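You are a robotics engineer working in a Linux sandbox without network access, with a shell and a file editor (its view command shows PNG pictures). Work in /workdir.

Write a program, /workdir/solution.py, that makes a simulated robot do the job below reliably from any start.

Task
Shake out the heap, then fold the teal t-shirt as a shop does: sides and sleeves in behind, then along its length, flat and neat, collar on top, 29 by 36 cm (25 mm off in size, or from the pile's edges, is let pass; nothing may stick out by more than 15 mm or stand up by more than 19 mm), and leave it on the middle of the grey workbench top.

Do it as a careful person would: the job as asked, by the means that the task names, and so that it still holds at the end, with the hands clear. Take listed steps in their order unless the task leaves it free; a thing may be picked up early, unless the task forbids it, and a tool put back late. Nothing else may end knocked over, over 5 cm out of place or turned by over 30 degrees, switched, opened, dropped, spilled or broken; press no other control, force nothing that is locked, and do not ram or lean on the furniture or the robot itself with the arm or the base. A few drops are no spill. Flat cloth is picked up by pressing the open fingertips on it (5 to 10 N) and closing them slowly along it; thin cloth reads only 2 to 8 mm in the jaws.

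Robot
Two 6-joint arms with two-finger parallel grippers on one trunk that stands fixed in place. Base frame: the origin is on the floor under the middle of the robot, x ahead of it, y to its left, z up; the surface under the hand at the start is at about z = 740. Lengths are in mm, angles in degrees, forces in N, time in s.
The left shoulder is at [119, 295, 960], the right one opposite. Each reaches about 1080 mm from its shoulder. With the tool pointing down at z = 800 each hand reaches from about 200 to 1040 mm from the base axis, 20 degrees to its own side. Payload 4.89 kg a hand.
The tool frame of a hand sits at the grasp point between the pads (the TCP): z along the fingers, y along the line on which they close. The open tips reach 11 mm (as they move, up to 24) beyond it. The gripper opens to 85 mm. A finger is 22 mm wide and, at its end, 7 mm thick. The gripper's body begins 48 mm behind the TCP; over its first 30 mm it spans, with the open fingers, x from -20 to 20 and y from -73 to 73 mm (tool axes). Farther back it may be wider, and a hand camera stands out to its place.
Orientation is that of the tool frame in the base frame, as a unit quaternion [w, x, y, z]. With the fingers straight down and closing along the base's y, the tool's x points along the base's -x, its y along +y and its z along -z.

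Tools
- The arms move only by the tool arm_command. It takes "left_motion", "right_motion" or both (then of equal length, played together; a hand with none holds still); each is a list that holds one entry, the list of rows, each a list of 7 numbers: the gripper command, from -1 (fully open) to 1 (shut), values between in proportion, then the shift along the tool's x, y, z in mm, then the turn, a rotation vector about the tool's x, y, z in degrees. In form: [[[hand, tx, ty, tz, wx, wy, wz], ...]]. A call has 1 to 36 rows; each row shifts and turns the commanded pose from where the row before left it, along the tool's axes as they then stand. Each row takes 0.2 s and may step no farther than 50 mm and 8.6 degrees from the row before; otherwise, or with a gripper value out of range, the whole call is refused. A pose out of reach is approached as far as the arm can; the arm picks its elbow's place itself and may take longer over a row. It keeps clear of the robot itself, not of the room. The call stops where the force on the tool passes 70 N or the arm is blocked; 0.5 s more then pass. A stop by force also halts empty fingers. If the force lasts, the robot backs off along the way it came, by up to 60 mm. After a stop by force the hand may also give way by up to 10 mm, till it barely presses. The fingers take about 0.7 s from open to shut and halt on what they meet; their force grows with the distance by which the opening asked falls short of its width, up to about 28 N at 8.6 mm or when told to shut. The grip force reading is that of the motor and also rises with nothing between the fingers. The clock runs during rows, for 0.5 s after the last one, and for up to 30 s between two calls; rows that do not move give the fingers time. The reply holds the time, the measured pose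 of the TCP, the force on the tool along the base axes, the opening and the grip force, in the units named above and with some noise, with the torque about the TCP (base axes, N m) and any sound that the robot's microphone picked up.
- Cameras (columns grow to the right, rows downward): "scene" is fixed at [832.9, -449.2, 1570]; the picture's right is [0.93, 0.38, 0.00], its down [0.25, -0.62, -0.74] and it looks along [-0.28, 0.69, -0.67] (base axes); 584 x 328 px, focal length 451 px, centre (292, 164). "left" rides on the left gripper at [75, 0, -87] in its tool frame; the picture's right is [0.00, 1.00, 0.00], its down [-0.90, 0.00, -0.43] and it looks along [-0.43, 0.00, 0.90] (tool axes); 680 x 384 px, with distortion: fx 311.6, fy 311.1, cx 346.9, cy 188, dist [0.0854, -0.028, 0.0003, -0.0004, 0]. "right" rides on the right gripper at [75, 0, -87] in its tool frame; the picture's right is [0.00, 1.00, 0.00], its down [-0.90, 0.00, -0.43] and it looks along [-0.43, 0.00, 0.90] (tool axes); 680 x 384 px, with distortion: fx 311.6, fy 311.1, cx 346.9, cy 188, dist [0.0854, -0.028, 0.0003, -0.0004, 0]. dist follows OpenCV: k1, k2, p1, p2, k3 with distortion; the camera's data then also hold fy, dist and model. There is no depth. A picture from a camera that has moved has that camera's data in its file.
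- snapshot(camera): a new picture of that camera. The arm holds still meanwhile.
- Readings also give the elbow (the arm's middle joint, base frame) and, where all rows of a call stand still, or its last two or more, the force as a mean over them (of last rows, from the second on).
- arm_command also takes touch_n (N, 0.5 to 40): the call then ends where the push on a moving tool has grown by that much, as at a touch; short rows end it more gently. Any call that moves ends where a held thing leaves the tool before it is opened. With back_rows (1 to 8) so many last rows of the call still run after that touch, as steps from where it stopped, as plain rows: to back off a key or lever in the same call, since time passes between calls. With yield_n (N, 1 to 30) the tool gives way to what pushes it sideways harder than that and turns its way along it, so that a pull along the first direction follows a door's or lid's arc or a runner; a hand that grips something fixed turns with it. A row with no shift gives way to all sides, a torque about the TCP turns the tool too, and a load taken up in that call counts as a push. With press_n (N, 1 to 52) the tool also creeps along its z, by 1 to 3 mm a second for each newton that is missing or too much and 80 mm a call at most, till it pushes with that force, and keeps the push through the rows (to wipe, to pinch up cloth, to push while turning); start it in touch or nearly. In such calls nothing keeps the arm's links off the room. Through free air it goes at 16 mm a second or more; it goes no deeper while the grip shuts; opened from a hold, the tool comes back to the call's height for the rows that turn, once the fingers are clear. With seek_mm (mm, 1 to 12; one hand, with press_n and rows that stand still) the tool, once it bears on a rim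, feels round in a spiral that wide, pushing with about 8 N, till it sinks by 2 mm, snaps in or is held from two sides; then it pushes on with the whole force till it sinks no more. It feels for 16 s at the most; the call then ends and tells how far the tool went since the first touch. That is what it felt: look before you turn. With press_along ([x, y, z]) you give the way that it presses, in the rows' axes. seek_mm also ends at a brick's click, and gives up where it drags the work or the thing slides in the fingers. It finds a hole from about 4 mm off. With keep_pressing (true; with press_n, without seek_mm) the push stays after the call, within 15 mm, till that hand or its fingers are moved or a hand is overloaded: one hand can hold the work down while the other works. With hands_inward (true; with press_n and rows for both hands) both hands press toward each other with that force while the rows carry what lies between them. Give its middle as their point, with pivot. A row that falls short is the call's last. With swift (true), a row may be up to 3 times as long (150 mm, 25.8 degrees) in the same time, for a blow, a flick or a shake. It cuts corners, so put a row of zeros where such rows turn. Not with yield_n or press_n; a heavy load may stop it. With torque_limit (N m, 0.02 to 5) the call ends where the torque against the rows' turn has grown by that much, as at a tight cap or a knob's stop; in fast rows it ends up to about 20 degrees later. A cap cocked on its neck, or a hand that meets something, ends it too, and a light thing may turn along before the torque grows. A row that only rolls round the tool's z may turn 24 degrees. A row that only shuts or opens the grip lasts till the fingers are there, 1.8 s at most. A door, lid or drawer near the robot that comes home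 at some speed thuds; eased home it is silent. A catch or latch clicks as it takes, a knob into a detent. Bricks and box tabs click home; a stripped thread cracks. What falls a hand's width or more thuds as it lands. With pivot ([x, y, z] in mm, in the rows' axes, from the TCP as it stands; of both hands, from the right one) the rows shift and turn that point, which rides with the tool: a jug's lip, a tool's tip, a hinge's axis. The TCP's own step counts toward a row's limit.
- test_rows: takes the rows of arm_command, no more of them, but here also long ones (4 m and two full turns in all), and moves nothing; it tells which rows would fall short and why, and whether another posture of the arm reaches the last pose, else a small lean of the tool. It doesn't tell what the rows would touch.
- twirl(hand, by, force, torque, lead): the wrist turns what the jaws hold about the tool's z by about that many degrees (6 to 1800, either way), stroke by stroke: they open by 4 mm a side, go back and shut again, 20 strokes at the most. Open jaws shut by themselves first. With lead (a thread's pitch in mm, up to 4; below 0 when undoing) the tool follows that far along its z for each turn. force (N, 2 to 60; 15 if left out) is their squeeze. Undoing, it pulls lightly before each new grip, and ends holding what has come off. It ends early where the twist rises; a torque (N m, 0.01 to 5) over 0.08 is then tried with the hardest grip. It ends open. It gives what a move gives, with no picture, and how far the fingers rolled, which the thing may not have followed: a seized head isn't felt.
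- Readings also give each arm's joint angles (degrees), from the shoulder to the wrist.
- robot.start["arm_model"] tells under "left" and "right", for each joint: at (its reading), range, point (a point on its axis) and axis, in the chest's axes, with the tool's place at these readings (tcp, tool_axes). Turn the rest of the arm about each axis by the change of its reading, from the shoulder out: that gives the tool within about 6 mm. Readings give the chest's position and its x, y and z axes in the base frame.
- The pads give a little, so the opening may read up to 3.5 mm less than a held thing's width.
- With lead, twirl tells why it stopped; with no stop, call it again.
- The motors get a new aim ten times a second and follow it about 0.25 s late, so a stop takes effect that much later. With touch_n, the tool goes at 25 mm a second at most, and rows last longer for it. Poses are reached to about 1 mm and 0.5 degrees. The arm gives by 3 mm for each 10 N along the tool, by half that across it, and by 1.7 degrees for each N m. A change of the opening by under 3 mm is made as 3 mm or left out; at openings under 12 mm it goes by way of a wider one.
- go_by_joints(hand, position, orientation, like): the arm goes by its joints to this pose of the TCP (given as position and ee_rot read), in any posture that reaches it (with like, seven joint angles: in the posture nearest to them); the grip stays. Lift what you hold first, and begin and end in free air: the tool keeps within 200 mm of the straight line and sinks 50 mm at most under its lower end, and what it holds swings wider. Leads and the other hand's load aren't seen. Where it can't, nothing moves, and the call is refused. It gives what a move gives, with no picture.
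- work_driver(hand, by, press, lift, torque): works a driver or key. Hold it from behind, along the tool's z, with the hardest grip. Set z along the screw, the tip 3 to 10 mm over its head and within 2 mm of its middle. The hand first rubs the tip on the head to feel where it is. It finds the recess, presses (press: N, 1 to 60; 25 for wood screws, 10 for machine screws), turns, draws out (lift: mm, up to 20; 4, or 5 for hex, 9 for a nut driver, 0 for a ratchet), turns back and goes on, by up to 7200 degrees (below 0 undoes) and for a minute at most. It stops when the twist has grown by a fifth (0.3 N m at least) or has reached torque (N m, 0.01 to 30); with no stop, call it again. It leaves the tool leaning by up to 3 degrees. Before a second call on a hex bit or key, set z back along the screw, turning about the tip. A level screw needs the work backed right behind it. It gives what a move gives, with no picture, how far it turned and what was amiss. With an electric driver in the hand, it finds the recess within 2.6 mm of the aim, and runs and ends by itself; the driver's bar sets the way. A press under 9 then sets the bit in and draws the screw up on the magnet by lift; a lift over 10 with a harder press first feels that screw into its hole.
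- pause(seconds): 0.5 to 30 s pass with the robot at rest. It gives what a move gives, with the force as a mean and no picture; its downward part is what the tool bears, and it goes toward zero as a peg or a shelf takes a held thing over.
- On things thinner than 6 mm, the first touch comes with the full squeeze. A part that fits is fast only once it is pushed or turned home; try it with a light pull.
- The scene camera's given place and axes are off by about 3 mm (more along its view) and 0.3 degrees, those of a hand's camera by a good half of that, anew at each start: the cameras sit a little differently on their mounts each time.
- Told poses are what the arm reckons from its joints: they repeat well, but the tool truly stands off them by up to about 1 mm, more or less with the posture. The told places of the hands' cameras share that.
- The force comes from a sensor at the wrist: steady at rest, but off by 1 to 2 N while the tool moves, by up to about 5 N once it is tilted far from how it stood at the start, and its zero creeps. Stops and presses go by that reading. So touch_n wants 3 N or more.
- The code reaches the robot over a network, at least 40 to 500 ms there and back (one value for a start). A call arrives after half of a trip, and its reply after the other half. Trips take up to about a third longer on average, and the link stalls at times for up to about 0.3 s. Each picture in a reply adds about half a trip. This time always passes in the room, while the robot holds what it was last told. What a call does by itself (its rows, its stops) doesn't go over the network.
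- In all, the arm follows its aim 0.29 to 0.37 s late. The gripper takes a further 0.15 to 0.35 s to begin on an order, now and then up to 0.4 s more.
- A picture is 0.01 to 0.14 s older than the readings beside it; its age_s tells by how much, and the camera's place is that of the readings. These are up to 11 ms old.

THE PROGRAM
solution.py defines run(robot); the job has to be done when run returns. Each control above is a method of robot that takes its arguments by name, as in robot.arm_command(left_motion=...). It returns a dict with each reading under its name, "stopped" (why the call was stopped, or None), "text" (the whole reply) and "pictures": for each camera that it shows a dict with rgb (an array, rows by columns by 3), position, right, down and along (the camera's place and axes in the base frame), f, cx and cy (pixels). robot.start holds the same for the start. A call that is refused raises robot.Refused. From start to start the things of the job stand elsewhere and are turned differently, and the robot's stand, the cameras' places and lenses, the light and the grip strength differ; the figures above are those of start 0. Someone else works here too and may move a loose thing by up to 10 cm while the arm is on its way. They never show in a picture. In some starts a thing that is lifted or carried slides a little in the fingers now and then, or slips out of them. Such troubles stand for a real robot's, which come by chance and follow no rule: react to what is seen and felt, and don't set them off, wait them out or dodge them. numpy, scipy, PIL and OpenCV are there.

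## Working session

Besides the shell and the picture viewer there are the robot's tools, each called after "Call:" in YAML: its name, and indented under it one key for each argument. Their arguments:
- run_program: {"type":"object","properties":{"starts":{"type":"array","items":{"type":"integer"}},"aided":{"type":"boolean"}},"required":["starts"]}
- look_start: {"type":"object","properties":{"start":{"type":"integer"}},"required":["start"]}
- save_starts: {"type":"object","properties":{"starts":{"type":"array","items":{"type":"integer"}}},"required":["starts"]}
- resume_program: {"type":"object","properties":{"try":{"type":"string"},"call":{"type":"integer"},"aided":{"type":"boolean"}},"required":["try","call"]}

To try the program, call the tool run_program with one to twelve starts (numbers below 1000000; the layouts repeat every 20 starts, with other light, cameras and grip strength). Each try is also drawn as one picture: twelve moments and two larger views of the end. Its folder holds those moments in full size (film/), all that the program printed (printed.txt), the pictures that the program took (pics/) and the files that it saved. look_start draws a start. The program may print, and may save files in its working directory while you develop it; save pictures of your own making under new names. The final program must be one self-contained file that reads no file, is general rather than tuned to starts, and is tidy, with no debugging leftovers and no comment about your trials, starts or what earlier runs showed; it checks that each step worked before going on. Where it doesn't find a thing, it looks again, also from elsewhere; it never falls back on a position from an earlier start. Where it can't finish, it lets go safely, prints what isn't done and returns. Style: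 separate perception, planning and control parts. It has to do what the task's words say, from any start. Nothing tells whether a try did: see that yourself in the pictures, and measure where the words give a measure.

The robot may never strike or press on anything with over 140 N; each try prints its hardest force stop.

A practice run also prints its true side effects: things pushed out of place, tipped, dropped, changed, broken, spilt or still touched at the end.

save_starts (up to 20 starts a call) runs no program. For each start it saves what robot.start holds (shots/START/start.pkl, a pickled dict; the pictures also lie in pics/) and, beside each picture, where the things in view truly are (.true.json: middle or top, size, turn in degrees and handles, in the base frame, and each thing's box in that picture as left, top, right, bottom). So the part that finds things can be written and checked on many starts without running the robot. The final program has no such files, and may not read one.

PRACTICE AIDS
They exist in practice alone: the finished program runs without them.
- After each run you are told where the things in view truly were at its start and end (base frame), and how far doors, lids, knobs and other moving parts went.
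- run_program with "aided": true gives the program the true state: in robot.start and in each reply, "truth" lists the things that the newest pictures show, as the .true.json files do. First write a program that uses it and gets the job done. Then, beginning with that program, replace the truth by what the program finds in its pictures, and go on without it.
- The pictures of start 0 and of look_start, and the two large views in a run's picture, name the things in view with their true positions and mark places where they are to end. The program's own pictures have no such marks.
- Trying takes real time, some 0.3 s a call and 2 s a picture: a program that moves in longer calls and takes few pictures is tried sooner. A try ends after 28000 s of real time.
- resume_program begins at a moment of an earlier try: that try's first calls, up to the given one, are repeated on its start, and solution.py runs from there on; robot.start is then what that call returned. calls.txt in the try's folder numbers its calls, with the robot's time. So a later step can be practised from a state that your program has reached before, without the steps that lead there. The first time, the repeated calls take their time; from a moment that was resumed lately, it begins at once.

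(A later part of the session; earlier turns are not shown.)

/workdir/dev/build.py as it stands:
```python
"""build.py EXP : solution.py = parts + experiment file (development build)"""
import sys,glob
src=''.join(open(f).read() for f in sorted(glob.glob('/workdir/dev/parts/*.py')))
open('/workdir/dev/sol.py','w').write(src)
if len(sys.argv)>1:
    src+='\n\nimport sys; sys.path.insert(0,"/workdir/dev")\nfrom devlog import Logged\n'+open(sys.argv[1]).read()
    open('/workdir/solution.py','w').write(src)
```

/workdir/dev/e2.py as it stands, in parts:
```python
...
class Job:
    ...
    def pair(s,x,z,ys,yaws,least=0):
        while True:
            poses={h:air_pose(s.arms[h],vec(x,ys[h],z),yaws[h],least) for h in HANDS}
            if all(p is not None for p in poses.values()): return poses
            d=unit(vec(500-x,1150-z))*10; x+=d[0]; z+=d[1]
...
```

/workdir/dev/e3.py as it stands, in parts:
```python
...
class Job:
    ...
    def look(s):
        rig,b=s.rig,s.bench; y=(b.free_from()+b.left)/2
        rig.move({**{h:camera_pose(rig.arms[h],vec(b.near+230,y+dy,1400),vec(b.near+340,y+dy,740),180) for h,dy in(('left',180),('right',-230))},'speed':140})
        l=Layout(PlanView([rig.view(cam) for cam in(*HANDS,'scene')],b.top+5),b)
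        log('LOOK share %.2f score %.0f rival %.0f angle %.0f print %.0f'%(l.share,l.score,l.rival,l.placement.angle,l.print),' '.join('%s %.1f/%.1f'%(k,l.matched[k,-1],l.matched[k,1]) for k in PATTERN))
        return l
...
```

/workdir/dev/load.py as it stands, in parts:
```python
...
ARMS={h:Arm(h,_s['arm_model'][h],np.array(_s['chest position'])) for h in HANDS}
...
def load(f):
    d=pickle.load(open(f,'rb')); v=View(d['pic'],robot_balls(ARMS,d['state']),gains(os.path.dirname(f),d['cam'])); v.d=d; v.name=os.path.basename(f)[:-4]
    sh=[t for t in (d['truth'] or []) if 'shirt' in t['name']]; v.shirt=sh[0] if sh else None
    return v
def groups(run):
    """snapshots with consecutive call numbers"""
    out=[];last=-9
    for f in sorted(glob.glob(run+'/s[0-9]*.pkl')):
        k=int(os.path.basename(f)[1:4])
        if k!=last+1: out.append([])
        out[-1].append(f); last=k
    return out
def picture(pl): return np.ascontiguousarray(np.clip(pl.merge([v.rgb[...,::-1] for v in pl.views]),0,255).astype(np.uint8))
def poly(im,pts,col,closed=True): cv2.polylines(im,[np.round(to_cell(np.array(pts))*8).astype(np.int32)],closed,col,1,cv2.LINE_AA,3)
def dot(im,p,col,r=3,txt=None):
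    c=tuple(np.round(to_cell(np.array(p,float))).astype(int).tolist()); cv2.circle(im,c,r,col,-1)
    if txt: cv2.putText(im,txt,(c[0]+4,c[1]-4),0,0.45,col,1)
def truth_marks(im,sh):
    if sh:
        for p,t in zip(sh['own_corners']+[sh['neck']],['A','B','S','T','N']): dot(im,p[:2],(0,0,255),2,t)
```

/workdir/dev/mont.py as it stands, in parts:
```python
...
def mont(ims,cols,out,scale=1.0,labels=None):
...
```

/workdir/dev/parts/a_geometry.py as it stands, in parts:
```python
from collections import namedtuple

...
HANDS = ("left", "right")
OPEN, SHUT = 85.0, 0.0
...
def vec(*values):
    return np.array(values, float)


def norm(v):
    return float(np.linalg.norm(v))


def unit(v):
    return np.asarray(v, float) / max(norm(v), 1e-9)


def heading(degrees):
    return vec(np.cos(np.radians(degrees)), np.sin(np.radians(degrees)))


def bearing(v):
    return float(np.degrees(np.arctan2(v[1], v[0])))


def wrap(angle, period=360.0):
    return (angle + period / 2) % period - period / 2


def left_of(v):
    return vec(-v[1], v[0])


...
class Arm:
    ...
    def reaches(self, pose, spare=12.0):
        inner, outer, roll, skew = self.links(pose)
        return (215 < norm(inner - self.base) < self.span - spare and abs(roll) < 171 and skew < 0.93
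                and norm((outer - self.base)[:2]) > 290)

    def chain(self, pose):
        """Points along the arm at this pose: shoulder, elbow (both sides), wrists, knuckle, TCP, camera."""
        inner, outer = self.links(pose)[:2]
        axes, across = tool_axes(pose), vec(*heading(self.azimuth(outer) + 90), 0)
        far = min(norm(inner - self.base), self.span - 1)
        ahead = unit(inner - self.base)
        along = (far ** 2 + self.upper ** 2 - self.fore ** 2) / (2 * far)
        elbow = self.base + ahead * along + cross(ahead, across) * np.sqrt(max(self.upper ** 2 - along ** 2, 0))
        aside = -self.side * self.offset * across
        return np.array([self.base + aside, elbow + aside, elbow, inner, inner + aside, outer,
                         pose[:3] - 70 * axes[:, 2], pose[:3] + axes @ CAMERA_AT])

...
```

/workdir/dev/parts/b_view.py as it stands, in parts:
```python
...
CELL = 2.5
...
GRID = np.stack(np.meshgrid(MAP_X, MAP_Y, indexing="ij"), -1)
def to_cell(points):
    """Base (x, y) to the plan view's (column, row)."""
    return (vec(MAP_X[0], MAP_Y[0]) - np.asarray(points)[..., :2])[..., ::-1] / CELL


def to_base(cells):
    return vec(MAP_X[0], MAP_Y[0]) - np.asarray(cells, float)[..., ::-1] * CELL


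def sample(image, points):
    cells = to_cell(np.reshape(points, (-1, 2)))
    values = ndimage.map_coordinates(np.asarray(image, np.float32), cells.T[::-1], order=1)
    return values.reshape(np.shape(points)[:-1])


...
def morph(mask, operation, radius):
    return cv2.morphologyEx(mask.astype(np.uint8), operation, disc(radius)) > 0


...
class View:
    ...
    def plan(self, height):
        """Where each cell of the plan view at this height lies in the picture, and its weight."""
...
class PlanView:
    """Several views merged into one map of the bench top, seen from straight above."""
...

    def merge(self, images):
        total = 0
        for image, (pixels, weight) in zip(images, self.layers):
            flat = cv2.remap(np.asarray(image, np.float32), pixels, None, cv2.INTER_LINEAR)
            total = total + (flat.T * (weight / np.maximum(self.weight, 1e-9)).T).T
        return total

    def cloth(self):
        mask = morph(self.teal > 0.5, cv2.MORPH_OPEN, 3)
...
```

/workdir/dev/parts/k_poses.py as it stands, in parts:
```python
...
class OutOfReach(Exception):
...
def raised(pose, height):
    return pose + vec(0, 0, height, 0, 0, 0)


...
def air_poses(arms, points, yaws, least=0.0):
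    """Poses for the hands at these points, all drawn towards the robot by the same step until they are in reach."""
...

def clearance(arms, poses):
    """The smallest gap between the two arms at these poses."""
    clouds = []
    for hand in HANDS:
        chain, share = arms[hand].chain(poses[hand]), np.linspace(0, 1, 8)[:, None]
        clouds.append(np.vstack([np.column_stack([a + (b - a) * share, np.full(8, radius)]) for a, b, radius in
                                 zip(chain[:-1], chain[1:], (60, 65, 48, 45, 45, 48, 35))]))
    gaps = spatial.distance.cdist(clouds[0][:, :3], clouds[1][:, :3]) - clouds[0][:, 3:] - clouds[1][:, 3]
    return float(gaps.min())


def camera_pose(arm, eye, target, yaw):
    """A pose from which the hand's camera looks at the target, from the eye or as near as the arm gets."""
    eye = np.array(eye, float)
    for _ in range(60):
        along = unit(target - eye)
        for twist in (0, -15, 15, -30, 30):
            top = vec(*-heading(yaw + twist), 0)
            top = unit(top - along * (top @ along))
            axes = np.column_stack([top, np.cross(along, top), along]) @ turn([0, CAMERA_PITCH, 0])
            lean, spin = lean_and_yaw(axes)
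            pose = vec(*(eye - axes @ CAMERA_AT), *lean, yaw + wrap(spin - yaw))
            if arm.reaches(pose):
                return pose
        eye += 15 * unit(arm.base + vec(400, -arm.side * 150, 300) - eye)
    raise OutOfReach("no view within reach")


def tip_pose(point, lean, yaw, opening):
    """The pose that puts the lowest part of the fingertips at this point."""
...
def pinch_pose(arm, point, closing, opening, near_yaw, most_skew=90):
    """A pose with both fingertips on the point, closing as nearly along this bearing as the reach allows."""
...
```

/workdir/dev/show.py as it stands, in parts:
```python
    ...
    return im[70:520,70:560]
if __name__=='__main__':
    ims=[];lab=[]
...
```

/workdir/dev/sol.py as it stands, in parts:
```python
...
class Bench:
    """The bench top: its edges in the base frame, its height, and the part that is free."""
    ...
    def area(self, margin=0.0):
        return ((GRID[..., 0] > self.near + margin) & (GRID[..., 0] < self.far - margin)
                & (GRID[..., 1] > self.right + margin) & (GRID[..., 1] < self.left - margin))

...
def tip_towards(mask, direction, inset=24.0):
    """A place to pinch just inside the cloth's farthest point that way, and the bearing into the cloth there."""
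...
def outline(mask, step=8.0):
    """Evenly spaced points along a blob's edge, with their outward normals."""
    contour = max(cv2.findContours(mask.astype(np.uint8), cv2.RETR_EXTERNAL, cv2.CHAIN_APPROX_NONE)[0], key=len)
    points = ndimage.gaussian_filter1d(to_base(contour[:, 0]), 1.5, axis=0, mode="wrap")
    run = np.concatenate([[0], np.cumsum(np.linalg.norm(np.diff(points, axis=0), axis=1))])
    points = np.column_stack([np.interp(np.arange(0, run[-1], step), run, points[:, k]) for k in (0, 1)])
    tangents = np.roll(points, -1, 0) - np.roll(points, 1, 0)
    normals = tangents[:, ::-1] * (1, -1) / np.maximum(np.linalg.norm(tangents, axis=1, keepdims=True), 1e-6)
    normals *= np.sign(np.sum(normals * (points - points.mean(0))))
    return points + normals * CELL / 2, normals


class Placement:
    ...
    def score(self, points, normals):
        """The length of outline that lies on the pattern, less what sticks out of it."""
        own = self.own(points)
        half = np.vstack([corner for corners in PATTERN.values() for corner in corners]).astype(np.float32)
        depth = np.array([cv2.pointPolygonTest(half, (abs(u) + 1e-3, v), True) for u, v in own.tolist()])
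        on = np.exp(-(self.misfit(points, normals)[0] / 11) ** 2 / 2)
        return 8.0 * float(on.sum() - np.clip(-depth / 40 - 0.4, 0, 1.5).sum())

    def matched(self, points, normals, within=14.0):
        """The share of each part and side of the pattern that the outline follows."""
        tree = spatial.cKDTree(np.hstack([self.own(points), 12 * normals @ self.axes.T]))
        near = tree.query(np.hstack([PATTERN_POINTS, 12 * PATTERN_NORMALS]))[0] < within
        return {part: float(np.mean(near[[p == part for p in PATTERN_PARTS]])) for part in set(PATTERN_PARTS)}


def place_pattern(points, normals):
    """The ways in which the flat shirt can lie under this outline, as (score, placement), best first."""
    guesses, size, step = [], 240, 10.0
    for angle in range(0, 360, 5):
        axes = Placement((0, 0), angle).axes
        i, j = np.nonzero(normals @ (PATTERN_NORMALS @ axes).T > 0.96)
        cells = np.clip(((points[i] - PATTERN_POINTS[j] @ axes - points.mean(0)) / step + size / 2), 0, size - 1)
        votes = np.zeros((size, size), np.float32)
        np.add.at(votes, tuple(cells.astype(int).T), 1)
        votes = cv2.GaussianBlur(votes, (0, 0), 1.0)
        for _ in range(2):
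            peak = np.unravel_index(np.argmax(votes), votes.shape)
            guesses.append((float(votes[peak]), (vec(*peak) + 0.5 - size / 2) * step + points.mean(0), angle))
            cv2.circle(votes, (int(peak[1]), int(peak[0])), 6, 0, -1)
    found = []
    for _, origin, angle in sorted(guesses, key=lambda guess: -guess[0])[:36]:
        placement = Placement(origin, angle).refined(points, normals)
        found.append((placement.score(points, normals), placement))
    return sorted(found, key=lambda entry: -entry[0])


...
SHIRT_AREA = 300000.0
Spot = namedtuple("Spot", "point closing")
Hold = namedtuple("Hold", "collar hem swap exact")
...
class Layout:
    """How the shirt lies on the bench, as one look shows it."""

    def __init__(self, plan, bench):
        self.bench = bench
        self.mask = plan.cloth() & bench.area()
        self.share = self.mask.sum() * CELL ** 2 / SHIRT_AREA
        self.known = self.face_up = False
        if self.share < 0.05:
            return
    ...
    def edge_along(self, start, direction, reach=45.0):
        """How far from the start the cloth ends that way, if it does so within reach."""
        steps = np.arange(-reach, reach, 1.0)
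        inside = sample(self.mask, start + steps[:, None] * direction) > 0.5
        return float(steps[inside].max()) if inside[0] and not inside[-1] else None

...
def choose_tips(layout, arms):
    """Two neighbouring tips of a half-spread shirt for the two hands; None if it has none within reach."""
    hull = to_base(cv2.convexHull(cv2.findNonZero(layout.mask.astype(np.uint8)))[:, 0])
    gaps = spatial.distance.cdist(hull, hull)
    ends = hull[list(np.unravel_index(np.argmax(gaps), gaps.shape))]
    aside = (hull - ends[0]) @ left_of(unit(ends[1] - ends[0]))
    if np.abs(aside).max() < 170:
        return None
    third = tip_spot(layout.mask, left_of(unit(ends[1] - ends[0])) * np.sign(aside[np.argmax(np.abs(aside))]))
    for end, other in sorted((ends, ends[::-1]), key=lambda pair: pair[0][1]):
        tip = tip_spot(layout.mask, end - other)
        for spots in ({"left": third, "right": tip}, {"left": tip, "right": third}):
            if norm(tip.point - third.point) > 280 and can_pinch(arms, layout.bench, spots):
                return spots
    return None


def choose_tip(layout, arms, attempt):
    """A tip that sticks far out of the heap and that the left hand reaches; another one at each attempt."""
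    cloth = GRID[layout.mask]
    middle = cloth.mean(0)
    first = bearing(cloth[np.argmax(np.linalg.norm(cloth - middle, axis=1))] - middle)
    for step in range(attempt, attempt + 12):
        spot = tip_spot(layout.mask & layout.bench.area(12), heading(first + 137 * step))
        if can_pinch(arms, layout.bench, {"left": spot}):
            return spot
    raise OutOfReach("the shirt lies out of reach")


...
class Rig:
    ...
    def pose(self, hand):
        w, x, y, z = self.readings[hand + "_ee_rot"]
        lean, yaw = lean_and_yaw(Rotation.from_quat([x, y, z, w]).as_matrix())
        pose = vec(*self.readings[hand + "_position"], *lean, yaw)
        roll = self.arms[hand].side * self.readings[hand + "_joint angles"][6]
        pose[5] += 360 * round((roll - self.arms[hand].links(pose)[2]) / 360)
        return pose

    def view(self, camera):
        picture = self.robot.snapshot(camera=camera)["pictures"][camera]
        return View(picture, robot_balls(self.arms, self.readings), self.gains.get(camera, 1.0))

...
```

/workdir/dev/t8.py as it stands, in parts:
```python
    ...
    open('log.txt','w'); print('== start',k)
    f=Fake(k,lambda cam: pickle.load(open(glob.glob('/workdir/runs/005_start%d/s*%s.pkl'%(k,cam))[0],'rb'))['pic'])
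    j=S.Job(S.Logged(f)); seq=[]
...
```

View /tmp/a.png

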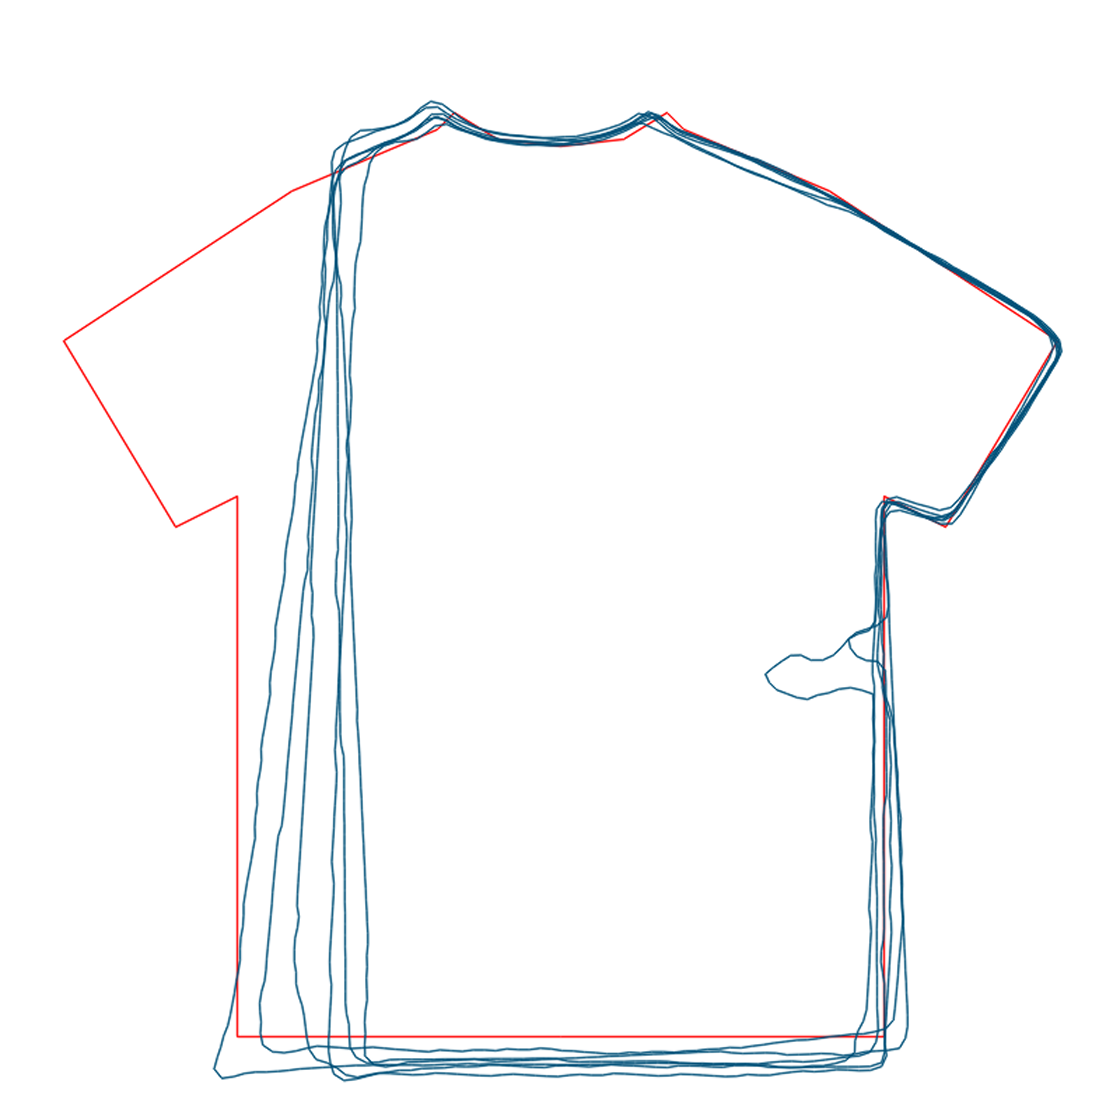

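```bash
cd /workdir/dev; cat > parts/e_shirt.py <<'E'


# =============================================================================
# Perception: the shirt's outline
# =============================================================================
# The shirt's own frame has u across it from the middle and v up from the hem.

HALF_WIDTH, LENGTH, SHIRT_AREA = 240.0, 680.0, 350000.0
HEM_CORNER, ARMPIT, CUFF_LOW, CUFF_TIP = vec(HALF_WIDTH, 0), vec(HALF_WIDTH, 401), vec(287, 388), vec(369, 516)
NECK_SIDE, COLLAR_TIP, NAPE = vec(90, 668), vec(77, LENGTH), vec(0, 656)
SEAMS = {"hem": (vec(0, 0), HEM_CORNER), "side": (HEM_CORNER, ARMPIT), "cuff": (ARMPIT, CUFF_LOW, CUFF_TIP),
         "shoulder": (CUFF_TIP, vec(202, 618), NECK_SIDE), "neck": (NECK_SIDE, COLLAR_TIP, vec(45, 661), NAPE)}
HALF_OUTLINE = np.vstack([corner for corners in SEAMS.values() for corner in corners]).astype(np.float32)


def shoulder_height(u):
    line = np.array(SEAMS["shoulder"][::-1])
    return float(np.interp(abs(u), line[:, 0], line[:, 1]))


class Pattern:
    """Points along the flat shirt's outline between two heights, with their outward normals, part and side."""

    def __init__(self, low, high, step=8.0):
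        rows = [((a + (b - a) * t) * (side, 1), -left_of(unit(b - a)) * (side, 1), (name, side))
                for name, corners in SEAMS.items() for a, b in zip(corners[:-1], corners[1:])
                for t in np.arange(0.5, max(1, round(norm(b - a) / step))) / max(1, round(norm(b - a) / step))
                for side in (-1, 1)]
        points, normals, self.parts = zip(*[row for row in rows if low <= row[0][1] <= high])
        self.points, self.normals, self.low, self.high = np.array(points), np.array(normals), low, high
        self.tree = spatial.cKDTree(np.hstack([self.points, 22 * self.normals]))


WHOLE, TOP, BOTTOM = Pattern(-np.inf, np.inf), Pattern(360, np.inf), Pattern(-np.inf, 220)


class Outline:
    """Evenly spaced points along a blob's edge, with their outward normals."""

    def __init__(self, mask, step=8.0):
        contour = max(cv2.findContours(mask.astype(np.uint8), cv2.RETR_EXTERNAL, cv2.CHAIN_APPROX_NONE)[0], key=len)
        points = ndimage.gaussian_filter1d(to_base(contour[:, 0]), 1.5, axis=0, mode="wrap")
        run = np.concatenate([[0], np.cumsum(np.linalg.norm(np.diff(points, axis=0), axis=1))])
        points = np.column_stack([np.interp(np.arange(0, run[-1], step), run, points[:, k]) for k in (0, 1)])
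        tangents = np.roll(points, -1, 0) - np.roll(points, 1, 0)
        normals = tangents[:, ::-1] * (1, -1) / np.maximum(np.linalg.norm(tangents, axis=1, keepdims=True), 1e-6)
        self.normals = normals * np.sign(np.sum(normals * (points - points.mean(0))))
        self.points = points + self.normals * CELL / 2

    def keep(self, chosen):
        self.points, self.normals = self.points[chosen], self.normals[chosen]


class Placement:
    """A pattern laid over the plan view: the middle of its hem, and the bearing from there to the collar."""

    def __init__(self, origin, angle, pattern=WHOLE):
        self.origin, self.angle, self.pattern = np.array(origin, float), angle, pattern
        self.up = heading(angle)
        self.axes = np.array([-left_of(self.up), self.up])

    def at(self, u, v):
        return self.origin + vec(u, v) @ self.axes

    def own(self, points):
        return (np.asarray(points) - self.origin) @ self.axes.T

    def misfit(self, outline):
        """For each outline point: how far it is off the pattern, how far outwards, and the pattern's normal there."""
        own = self.own(outline.points)
        distance, index = self.pattern.tree.query(np.hstack([own, 22 * outline.normals @ self.axes.T]))
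        normals = self.pattern.normals[index]
        return distance, np.sum((own - self.pattern.points[index]) * normals, 1), normals @ self.axes

    def refined(self, outline, widths=(25, 18, 12, 9, 9)):
        placement = self
        for width in widths:
            distance, off, normal = placement.misfit(outline)
            weight = np.exp(-(distance / width) ** 2 / 4)
            pivot = np.average(outline.points, axis=0, weights=weight + 1e-9)
            lever = outline.points - pivot
            slopes = np.column_stack([normal, (lever[:, 0] * normal[:, 1] - lever[:, 1] * normal[:, 0]) / 300])
            slopes = slopes * weight[:, None]
            step = np.linalg.solve(slopes.T @ slopes + 0.3 * np.eye(3), slopes.T @ (off * weight))
            shift = step[:2] + left_of(placement.origin - pivot) * step[2] / 300
            placement = Placement(placement.origin + shift, placement.angle + np.degrees(step[2] / 300), self.pattern)
        return placement

    def score(self, outline):
        """The length of outline that lies on the pattern, less what sticks out of it."""
        depth = np.array([cv2.pointPolygonTest(HALF_OUTLINE, (abs(u) + 1e-3, v), True)
                          for u, v in self.own(outline.points).tolist() if self.pattern.low < v < self.pattern.high])
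        on = np.exp(-(self.misfit(outline)[0] / 11) ** 2 / 2)
        return 8.0 * float(on.sum() - np.clip(-depth / 40 - 0.4, 0, 1.5).sum())

    def matched(self, outline, within=14.0):
        """The share of each part and side of the pattern that the outline follows."""
        tree = spatial.cKDTree(np.hstack([self.own(outline.points), 12 * outline.normals @ self.axes.T]))
        near = tree.query(np.hstack([self.pattern.points, 12 * self.pattern.normals]))[0] < within
        return {part: float(np.mean(near[[p == part for p in self.pattern.parts]])) for part in set(self.pattern.parts)}

    def end(self, outline, pattern, shifts):
        """The best placement of one end of the shirt alone; pleats may have drawn it in from this one."""
        tries = [Placement(self.origin + shift * self.up, self.angle, pattern).refined(outline) for shift in shifts]
        return max(tries, key=lambda placement: placement.score(outline))


def place_pattern(outline):
    """The ways in which the flat shirt can lie under this outline, as (score, placement), best first."""
    guesses, size, step, middle = [], 240, 10.0, outline.points.mean(0)
    for angle in range(0, 360, 5):
        axes = Placement((0, 0), angle).axes
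        i, j = np.nonzero(outline.normals @ (WHOLE.normals @ axes).T > 0.96)
        cells = np.clip((outline.points[i] - WHOLE.points[j] @ axes - middle) / step + size / 2, 0, size - 1)
        votes = np.zeros((size, size), np.float32)
        np.add.at(votes, tuple(cells.astype(int).T), 1)
        votes = cv2.GaussianBlur(votes, (0, 0), 1.0)
        for _ in range(2):
            peak = np.unravel_index(np.argmax(votes), votes.shape)
            guesses.append((float(votes[peak]), (vec(*peak) + 0.5 - size / 2) * step + middle, angle))
            cv2.circle(votes, (int(peak[1]), int(peak[0])), 6, 0, -1)
    placements = [Placement(origin, angle).refined(outline)
                  for _, origin, angle in sorted(guesses, key=lambda guess: -guess[0])[:36]]
    return sorted(((placement.score(outline), placement) for placement in placements), key=lambda entry: -entry[0])


def find_print(plan, mask):
    """The cells in which the white chest print shows."""
    light = plan.merge([view.rgb[..., 0] for view in plan.views if view.on_hand])
    inner = morph(mask, cv2.MORPH_ERODE, 12)
    usual = np.median(light[inner]) if inner.any() else np.inf
    return GRID[inner & (light > 2.0 * usual) & (plan.teal < 0.6)]


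class Layout:
    """How the shirt lies on the bench, as one look shows it."""

    def __init__(self, plan, bench):
        self.bench = bench
        self.mask = plan.cloth() & bench.area()
        self.share = self.mask.sum() * CELL ** 2 / SHIRT_AREA
        self.known, self.score = False, 0.0
        if self.share < 0.03:
            return
        self.outline = Outline(self.mask)
        self.outline.keep((sample(bench.area(8), self.outline.points) > 0.5)
                          & (sample(plan.seen, self.outline.points + 8 * self.outline.normals) > 0.9))
        self.print = find_print(plan, self.mask)
        self.print_area = len(self.print) * CELL ** 2
        found = sorted(((score + self._print_agrees(placement), placement)
                        for score, placement in place_pattern(self.outline)), key=lambda entry: -entry[0])
        self.score, self.whole = found[0]
        self.rival = max([0] + [score for score, other in found if abs(wrap(other.angle - self.whole.angle)) > 30])
        self.known = self.score > 560 and self.score - self.rival > 180
        self.top = self.whole.end(self.outline, TOP, range(0, -121, -30))
        self.bottom = self.whole.end(self.outline, BOTTOM, range(0, 121, 30))
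        self.matched = {**self.top.matched(self.outline), **self.bottom.matched(self.outline)}

    def _print_agrees(self, placement):
        if self.print_area < 200:
            return 0.0
        u, v = placement.own(self.print).T
        return 300.0 * float(np.mean((np.abs(u) < 120) & (v > 370) & (v < 560)))

    def edge_along(self, start, direction, reach=45.0):
        """How far from the start the cloth ends that way, if it does so within reach."""
        steps = np.arange(-reach, reach, 1.0)
        inside = sample(self.mask, start + steps[:, None] * direction) > 0.5
        return float(steps[inside].max()) + 0.5 if inside[0] and not inside[-1] else None

    def side_edge(self, side, about, heights=range(30, 620, 45)):
        """The cloth's edge on one side, near this distance from the middle, as rows of (v, distance)."""
        offs = [(v, self.edge_along(self.whole.at(side * about, v), side * self.whole.axes[0], 60)) for v in heights]
        return np.array([(v, about + off) for v, off in offs if off is not None]).reshape(-1, 2)

    def side_is_flat(self, side):
        over_edge = self.top.at(side * CUFF_TIP[0], CUFF_TIP[1])[0] < self.bench.near + 15
        sleeve = self.matched["cuff", side] > 0.6 or over_edge and sample(self.mask, self.top.at(side * 280, 470)) > 0.5
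        pleated = norm(self.top.at(side * 150, 330) - self.bottom.at(side * 150, 330)) > 25
        return bool(sleeve and not pleated and self.matched["side", side] > 0.75 and self.matched["hem", side] > 0.7
                    and self.matched["shoulder", side] > 0.5)
E
python - <<'E'
s=open('/workdir/dev/parts/b_view.py').read()
s=s.replace('''    def merge(self, images):
        total = 0
        for image, (pixels, weight) in zip(images, self.layers):
            flat = cv2.remap(np.asarray(image, np.float32), pixels, None, cv2.INTER_LINEAR)
            total = total + (flat.T * (weight / np.maximum(self.weight, 1e-9)).T).T
        return total
''','''    def merge(self, images):
        """The weighted mean of these images, one for each of the first views."""
        total, weights = 0, 1e-9
        for image, (pixels, weight) in zip(images, self.layers):
            flat = cv2.remap(np.asarray(image, np.float32), pixels, None, cv2.INTER_LINEAR)
            total, weights = total + flat.T * weight.T, weights + weight.T
        return (total / weights).T
''')
open('/workdir/dev/parts/b_view.py','w').write(s)
s=open('/workdir/dev/parts/k_poses.py').read()
a=s.index('def clearance'); b=s.index('def camera_pose')
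s=s[:a]+'''def arm_balls(arm, pose):
    chain, share = arm.chain(pose), np.linspace(0, 1, 8)[:, None]
    return np.vstack([np.column_stack([a + (b - a) * share, np.full(8, radius)])
                      for a, b, radius in zip(chain[:-1], chain[1:], (105, 105, 52, 45, 45, 48, 35))])


def gap_between(left, right):
    return float(np.min(spatial.distance.cdist(left[:, :3], right[:, :3]) - left[:, 3:] - right[:, 3]))


def clearance(arms, poses):
    """The smallest gap between the two arms at these poses."""
    return gap_between(*(arm_balls(arms[hand], poses[hand]) for hand in HANDS))


def route(arms, start, goal):
    """Waypoints from these poses to those on which the arms keep apart: together, in turn, or by a step back."""
    def least_gap(stops):
        legs = zip([start, *stops], stops)
        return min(clearance(arms, {hand: a[hand] + (b[hand] - a[hand]) * t for hand in HANDS})
                   for a, b in legs for t in (0.15, 0.3, 0.45, 0.6, 0.8))

    back = {**start, **air_poses(arms, {"right": start["right"][:3] + vec(-30, -260, 70)}, {"right": start["right"][5]})}
    options = [[goal], [{**start, "right": goal["right"]}, goal], [{**start, "left": goal["left"]}, goal],
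               [back, {**back, "left": goal["left"]}, goal]]
    return max(options, key=lambda stops: min(least_gap(stops), 40))


def carry_poses(arms, start, tips):
    """Poses that take the shut fingertips of both hands through these points, leaning as little as reach and room
    allow; None if there are none."""
    leans = [vec(0, 0)] + [heading(way) * angle for way in range(0, 360, 45) for angle in (10, 20, 30, 42, 55, 70)]
    best = [(0.0, [start])]
    for points in tips:
        choices = []
        for hand in HANDS:
            room = points[hand][2] - min(step[hand][2] for step in tips)
            poses = [tip_pose(points[hand], lean, start[hand][5], SHUT) for lean in leans if norm(lean) < 43 + room / 3]
            choices.append([(pose, arm_balls(arms[hand], pose)) for pose in poses if arms[hand].reaches(pose, 16)])
        pairs = sorted(((norm(left[3:5]) + norm(right[3:5]) + 4 * max(0.0, 35 - gap_between(left_balls, right_balls)),
                         {"left": left, "right": right})
                        for left, left_balls in choices[0] for right, right_balls in choices[1]), key=lambda p: p[0])
        if not pairs:
            return None
        best = [min(((total + cost + sum(norm((poses[hand] - path[-1][hand])[3:5]) ** 2 for hand in HANDS) / 30,
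                      path + [poses]) for total, path in best), key=lambda entry: entry[0])
                for cost, poses in pairs[:40]]
    return min(best, key=lambda entry: entry[0])[1][1:]


'''+s[b:]
open('/workdir/dev/parts/k_poses.py','w').write(s)
E
cat > parts/l_plan.py <<'E'


# =============================================================================
# Planning: where to take hold of the shirt
# =============================================================================

PILE_WIDTH, PILE_LENGTH = 290.0, 360.0
FOLD_U = PILE_WIDTH / 2 + 3
PINCH_OPENING = 45.0
Spot = namedtuple("Spot", "point closing")
Hold = namedtuple("Hold", "spots side on_line")


def tip_spot(mask, direction):
    point, inwards = tip_towards(mask, unit(direction))
    return Spot(point, inwards + 90)


def end_spot(layout, place, u, v, way, within=22.0):
    """A spot just inside the shirt's top edge (way 1) or hem (way -1), if the edge is where it should be."""
    off = layout.edge_along(place.at(u, v), way * place.up, within)
    return None if off is None else Spot(place.at(u, v + way * (off - 20)), place.angle + 90)


def top_spots(layout, side):
    """Spots at the collar end of one side, as (cost, spot, on the fold line)."""
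    place, matched, spots = layout.top, layout.matched, []
    sure = matched["shoulder", side] + matched["neck", side] + 0.5 * matched["cuff", side]
    for cost, u in ((0.0, FOLD_U), (1.5, NECK_SIDE[0] + 15)):
        spot = end_spot(layout, place, side * u, shoulder_height(u), 1)
        if spot and sure > 0.6:
            spots.append((cost + max(0.0, 2 - sure), spot, u == FOLD_U))
    tip = tip_spot(layout.mask, side * layout.whole.axes[0] + 0.8 * layout.whole.up)
    u, v = layout.whole.own(tip.point)
    if v > 400 and side * u > 60:
        spots.append((5 - matched["cuff", side], tip, False))
    return spots


def hem_spots(layout, side):
    """Spots at the hem of one side, as (cost, spot, on the fold line)."""
    place, matched, spots = layout.bottom, layout.matched, []
    spot = end_spot(layout, place, side * FOLD_U, 0, -1)
    if spot and matched["hem", side] > 0.6 and matched["side", side] > 0.5:
        spots.append((2 - matched["hem", side] - matched["side", side], spot, True))
    tip = tip_spot(layout.mask, 0.7 * side * layout.whole.axes[0] - layout.whole.up)
    u, v = layout.whole.own(tip.point)
    if v < 220 and side * u > 0:
        spots.append((1.2 + norm(vec(side * u, v) - HEM_CORNER) / 150, tip, False))
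    return spots


def pinch_poses(arms, bench, spots, opening=PINCH_OPENING, near_yaw=70, most_skew=45):
    """The poses for pinching these spots and what they cost in lean; None if a hand cannot get there."""
    for twist in (0, -90, 90):
        poses = {hand: pinch_pose(arms[hand], vec(*spot.point, bench.top), spot.closing, opening,
                                  near_yaw + twist * arms[hand].side, most_skew) for hand, spot in spots.items()}
        if any(pose is None for pose in poses.values()):
            return None
        if len(poses) < 2 or all(clearance(arms, {hand: raised(pose, height) for hand, pose in poses.items()}) > 18
                                 for height in (0, 70)):
            return poses
    return None


def is_new(spots, tried):
    return not any(all(norm(spot.point - old[hand].point) < 25 for hand, spot in spots.items() if hand in old)
                   for old in tried if old.keys() == spots.keys())


def choose_side_hold(layout, arms, tried):
    """The best hold along a side of the shirt, one hand at each end; None if there is none within reach."""
    options = []
    for side in (1, -1):
        for (top_cost, top, top_on), (hem_cost, hem, hem_on) in product(top_spots(layout, side), hem_spots(layout, side)):
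            for left, right in ((top, hem), (hem, top)):
                spots = {"left": left, "right": right}
                poses = is_new(spots, tried) and pinch_poses(arms, layout.bench, spots)
                swing = abs(wrap(bearing(left.point - right.point) - 90))
                if poses and swing < 125:
                    lean = max(norm(pose[3:5]) for pose in poses.values())
                    cost = top_cost + hem_cost + lean / 40 + swing / 120 + 0.2 * (left is top)
                    options.append((cost, Hold(spots, side, top_on and hem_on)))
    return min(options, key=lambda option: option[0])[1] if options else None


def overhangs(layout, hold):
    """How far the shirt will reach beyond the right hand and down from the line between the hands, and whether
    its narrow part will hang on the robot's side."""
    right, left = (layout.whole.own(hold.spots[hand].point) for hand in ("right", "left"))
    along = unit(right - left)
    across = (WHOLE.points - right) @ left_of(along)
    flap_near = hold.side * layout.whole.axes[0] @ left_of(hold.spots["left"].point - hold.spots["right"].point) > 0
    return min(110.0, float(np.max((WHOLE.points - right) @ along))), float(np.abs(across).max()), bool(flap_near)


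def choose_tips(layout, arms, tried):
    """Two neighbouring tips of a half-spread shirt for the two hands; None if it has none within reach."""
    hull = to_base(cv2.convexHull(cv2.findNonZero(layout.mask.astype(np.uint8)))[:, 0])
    gaps = spatial.distance.cdist(hull, hull)
    ends = hull[list(np.unravel_index(np.argmax(gaps), gaps.shape))]
    aside = (hull - ends[0]) @ left_of(unit(ends[1] - ends[0]))
    if np.abs(aside).max() < 170:
        return None
    third = tip_spot(layout.mask, left_of(unit(ends[1] - ends[0])) * np.sign(aside[np.argmax(np.abs(aside))]))
    for end, other in sorted((ends, ends[::-1]), key=lambda pair: pair[0][1]):
        tip = tip_spot(layout.mask, end - other)
        for spots in ({"left": third, "right": tip}, {"left": tip, "right": third}):
            if (norm(tip.point - third.point) > 280 and is_new(spots, tried)
                    and pinch_poses(arms, layout.bench, spots, most_skew=90)):
                return spots
    return None


def choose_tip(layout, arms, attempt):
    """A tip that sticks far out of the heap and that the left hand reaches; another one at each attempt."""
    cloth = GRID[layout.mask]
    middle = cloth.mean(0)
    first = bearing(cloth[np.argmax(np.linalg.norm(cloth - middle, axis=1))] - middle)
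    for step in range(attempt, attempt + 12):
        spots = {"left": tip_spot(layout.mask & layout.bench.area(12), heading(first + 137 * step))}
        if pinch_poses(arms, layout.bench, spots, most_skew=90):
            return spots
    raise OutOfReach("the shirt lies out of reach")


def folded_side(layout):
    """The side (1 or -1) that is folded in on its line while the other lies flat and the print shows; else None."""
    for side in (1, -1):
        edge = layout.side_edge(side, PILE_WIDTH / 2)
        if (layout.known and layout.print_area > 2500 and layout.side_is_flat(-side) and len(edge) > 11
                and np.abs(np.polyval(np.polyfit(*edge.T, 1), [0, 640]) - PILE_WIDTH / 2).max() < 25):
            return side
    return None
E
sed -i 's/^from collections import namedtuple/from collections import namedtuple\nfrom itertools import product/' parts/a_geometry.py
python build.py
cat > fitshow.py <<'E'
"""fitshow.py out cols scale run:groups ... : plan views with the pattern fit and the chosen hold"""
from load import *
def draw_fit(im,p,col):
    full=np.vstack([HALF_OUTLINE,HALF_OUTLINE[::-1]*(-1,1)])
    for a,b in zip(full,np.roll(full,1,0)):
        if a[1]>p.pattern.high and b[1]>p.pattern.high or a[1]<p.pattern.low and b[1]<p.pattern.low: continue
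        a=vec(a[0],np.clip(a[1],p.pattern.low,p.pattern.high)); b=vec(b[0],np.clip(b[1],p.pattern.low,p.pattern.high))
        poly(im,[p.at(*a),p.at(*b)],col,False)
def bench_of(run):
    if not os.path.exists(run+'/bench.pkl'): run=sorted(glob.glob('/workdir/runs/*_start%s/bench.pkl'%run.split('start')[-1]))[-1][:-10]
    d=pickle.load(open(run+'/bench.pkl','rb')); b=Bench(*d[:5]); b.things=d[5]; return b
def one(fs,name):
    vs=[load(f) for f in fs]; vs.sort(key=lambda v:not v.on_hand); pl=PlanView(vs,745); im=picture(pl); b=bench_of(os.path.dirname(fs[0]))
    t=time.time(); l=Layout(pl,b); sh=[v.shirt for v in vs if v.shirt]
    if l.score:
        M=l.matched; hold=choose_side_hold(l,ARMS,[]) if l.known else None
        spots=hold.spots if hold else choose_tips(l,ARMS,[]) if l.share>0.3 else None
        print(name,'sh %.2f'%l.share,'sc %.0f/%.0f ang %.0f'%(l.score,l.rival,l.whole.angle),'pr %.0f'%l.print_area,' '.join('%s %.1f/%.1f'%(k[:4],M[k,-1],M[k,1]) for k in SEAMS),'flat',[k for k in(-1,1) if l.side_is_flat(k)],'folded',folded_side(l),'hold',hold and (hold.side,hold.on_line),'top',sh and sh[-1]['top_z'],'t %.1f'%(time.time()-t))
        if l.known: draw_fit(im,l.top,(0,255,255)); draw_fit(im,l.bottom,(0,200,255))
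        for h,s in (spots or {}).items(): dot(im,s.point,(255,0,255) if hold else (255,128,0),4,h[0].upper())
    truth_marks(im,sh[-1] if sh else None)
    c=np.round(to_cell(vec(b.far,b.left))).astype(int); return np.ascontiguousarray(im[c[1]:c[1]+345,c[0]:c[0]+390])
if __name__=='__main__':
    ims=[];lab=[]
    for a in sys.argv[4:]:
        r,g=a.split(':')
        for run in sorted(glob.glob('/workdir/runs/'+r)):
            G=groups(run)
            if g in'*+': G=[x for x in G if len(x)>=3][g=='+':]
            for k in (range(len(G)) if g in'*+' else map(int,g.split(','))):
                if k>=len(G): continue
                lab.append(run.split('/')[-1].replace('start','')+' '+os.path.basename(G[k][0])[:4]); ims.append(one(G[k],lab[-1]))
    mont(ims,int(sys.argv[2]),sys.argv[1],float(sys.argv[3]),lab)
E
python fitshow.py /tmp/a.png 6 0.8 '007_start0:3,4,5,6' '007_start1:3,4,5,6,7,8,9,10' '007_start2:3,5,6,7,9,10,11,12' '007_start3:3,4,5' '007_start4:3,4,5,6,7' '007_start5:3,4' 2>&1 | cut -c1-200
```

```text
007_0 s020 sh 0.39 sc 394/383 ang 240 pr 0 hem 0.2/0.7 side 0.7/0.0 cuff 0.0/0.0 shou 0.1/0.0 neck 0.0/0.0 flat [] folded None hold None top 788.0 t 0.2
007_0 s031 sh 0.79 sc 1146/740 ang 273 pr 2412 hem 1.0/0.9 side 0.6/1.0 cuff 0.0/0.0 shou 0.6/0.5 neck 1.0/1.0 flat [] folded None hold (1, True) top 793.0 t 0.2
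007_0 s043 sh 0.73 sc 1451/704 ang 278 pr 4300 hem 0.7/1.0 side 0.0/1.0 cuff 0.0/1.0 shou 0.0/1.0 neck 0.9/1.0 flat [] folded None hold (1, True) top 764.0 t 0.2
007_0 s054 sh 0.76 sc 1338/857 ang 269 pr 0 hem 0.6/1.0 side 0.0/1.0 cuff 0.0/1.0 shou 0.2/1.0 neck 1.0/1.0 flat [1] folded None hold (1, True) top 761.0 t 0.2
007_1 s019 sh 0.72 sc 1575/761 ang 181 pr 4656 hem 1.0/1.0 side 1.0/1.0 cuff 0.0/0.3 shou 0.2/0.2 neck 0.0/0.0 flat [] folded None hold (-1, False) top 774.0 t 0.2
007_1 s030 sh 0.79 sc 1243/233 ang 260 pr 2331 hem 0.9/0.5 side 0.3/0.7 cuff 0.0/1.0 shou 0.2/1.0 neck 0.0/0.0 flat [] folded None hold (1, False) top 779.0 t 0.2
007_1 s041 sh 0.77 sc 725/520 ang 255 pr 0 hem 0.8/0.9 side 0.1/0.6 cuff 0.0/0.7 shou 0.8/0.8 neck 0.7/0.7 flat [] folded None hold (1, True) top 772.0 t 0.2
007_1 s052 sh 0.76 sc 1138/385 ang 179 pr 0 hem 0.9/0.8 side 0.9/0.7 cuff 0.9/0.6 shou 0.1/0.0 neck 0.0/0.0 flat [] folded None hold (-1, False) top 780.0 t 0.2
007_1 s063 sh 0.83 sc 970/375 ang 256 pr 0 hem 0.9/0.4 side 0.0/0.4 cuff 0.0/0.8 shou 0.9/0.6 neck 1.0/0.2 flat [] folded None hold (-1, False) top 782.0 t 0.2
007_1 s074 sh 0.81 sc 1264/718 ang 276 pr 0 hem 0.9/1.0 side 0.0/1.0 cuff 0.0/1.0 shou 0.2/1.0 neck 1.0/1.0 flat [1] folded None hold (1, True) top 773.0 t 0.2
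007_1 s085 sh 0.76 sc 1653/905 ang 272 pr 438 hem 0.6/1.0 side 0.0/1.0 cuff 0.0/1.0 shou 0.2/1.0 neck 1.0/1.0 flat [1] folded None hold (1, True) top 765.0 t 0.2
007_1 s096 sh 0.82 sc 1424/821 ang 274 pr 0 hem 0.7/1.0 side 0.0/1.0 cuff 0.0/1.0 shou 0.3/1.0 neck 1.0/1.0 flat [1] folded None hold (1, True) top 770.0 t 0.2
007_2 s020 sh 0.59 sc 1056/303 ang 46 pr 0 hem 0.0/0.1 side 0.0/1.0 cuff 0.0/1.0 shou 0.5/1.0 neck 1.0/1.0 flat [] folded None hold (1, False) top 775.0 t 0.2
007_2 s040 sh 0.67 sc 943/564 ang 279 pr 1881 hem 0.6/0.4 side 0.2/0.1 cuff 0.0/1.0 shou 0.0/1.0 neck 0.4/1.0 flat [] folded None hold (1, False) top 785.0 t 0.3
007_2 s051 sh 0.71 sc 613/567 ang 1 pr 0 hem 0.9/1.0 side 0.9/0.5 cuff 0.0/0.8 shou 0.0/0.6 neck 0.2/0.4 flat [] folded None hold None top 784.0 t 0.2
007_2 s062 sh 0.79 sc 830/581 ang 76 pr 0 hem 1.0/1.0 side 1.0/0.4 cuff 0.0/0.0 shou 0.9/0.4 neck 1.0/1.0 flat [] folded None hold (-1, True) top 784.0 t 0.3
007_2 s082 sh 0.72 sc 1122/522 ang 262 pr 2106 hem 0.6/0.8 side 0.0/0.8 cuff 0.0/1.0 shou 0.2/1.0 neck 0.3/1.0 flat [] folded None hold (1, True) top 792.0 t 0.2
007_2 s092 sh 0.50 sc 794/514 ang 262 pr 1162 hem 0.9/0.4 side 0.9/0.0 cuff 0.0/0.0 shou 0.1/0.1 neck 1.0/1.0 flat [] folded None hold (-1, True) top 821.0 t 0.2
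007_2 s104 sh 0.64 sc 869/628 ang 261 pr 3762 hem 0.9/0.8 side 0.9/0.0 cuff 0.8/0.0 shou 1.0/0.0 neck 0.4/0.0 flat [] folded None hold (-1, True) top 783.0 t 0.2
007_2 s115 sh 0.74 sc 1294/742 ang 168 pr 5550 hem 0.9/0.8 side 1.0/0.6 cuff 0.6/0.0 shou 1.0/0.1 neck 0.7/0.2 flat [] folded None hold (-1, True) top 792.0 t 0.3
007_3 s019 sh 0.41 sc 687/582 ang 86 pr 0 hem 0.0/0.9 side 0.0/0.9 cuff 0.0/0.8 shou 0.0/0.9 neck 0.0/0.2 flat [] folded None hold None top 793.0 t 0.2
007_3 s030 sh 0.68 sc 1113/652 ang 55 pr 5325 hem 0.0/0.3 side 0.0/0.6 cuff 0.0/1.0 shou 0.8/1.0 neck 0.6/1.0 flat [] folded None hold (1, False) top 775.0 t 0.2
007_3 s041 sh 0.69 sc 866/510 ang 58 pr 0 hem 0.0/0.4 side 0.1/0.4 cuff 0.0/1.0 shou 0.8/1.0 neck 0.6/0.9 flat [] folded None hold (1, False) top 785.0 t 0.2
007_4 s019 sh 0.43 sc 399/394 ang 50 pr 0 hem 0.0/0.2 side 0.0/1.0 cuff 0.0/0.0 shou 0.1/0.4 neck 1.0/1.0 flat [] folded None hold None top 783.0 t 0.2
007_4 s030 sh 0.82 sc 1354/764 ang 269 pr 4731 hem 0.9/0.9 side 0.6/0.9 cuff 0.0/0.0 shou 0.4/0.6 neck 1.0/1.0 flat [] folded None hold (1, True) top 777.0 t 0.3
007_4 s041 sh 0.73 sc 1174/893 ang 269 pr 0 hem 0.5/1.0 side 0.0/1.0 cuff 0.0/1.0 shou 0.2/1.0 neck 1.0/1.0 flat [1] folded None hold (1, True) top 772.0 t 0.2
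007_4 s052 sh 0.78 sc 1608/896 ang 270 pr 825 hem 0.6/1.0 side 0.0/1.0 cuff 0.0/1.0 shou 0.3/1.0 neck 1.0/1.0 flat [1] folded None hold (1, True) top 770.0 t 0.3
007_4 s063 sh 0.85 sc 1514/805 ang 280 pr 0 hem 1.0/1.0 side 0.1/1.0 cuff 0.0/1.0 shou 0.3/1.0 neck 1.0/1.0 flat [1] folded None hold (1, True) top 764.0 t 0.3
007_5 s020 sh 0.64 sc 1149/700 ang 183 pr 0 hem 1.0/1.0 side 1.0/1.0 cuff 0.2/0.0 shou 0.3/0.2 neck 0.0/0.0 flat [] folded None hold (-1, False) top 789.0 t 0.2
007_5 s031 sh 0.79 sc 904/338 ang 259 pr 0 hem 0.9/1.0 side 0.6/0.9 cuff 0.0/0.0 shou 0.3/0.9 neck 1.0/1.0 flat [] folded None hold (1, True) top 786.0 t 0.3
```

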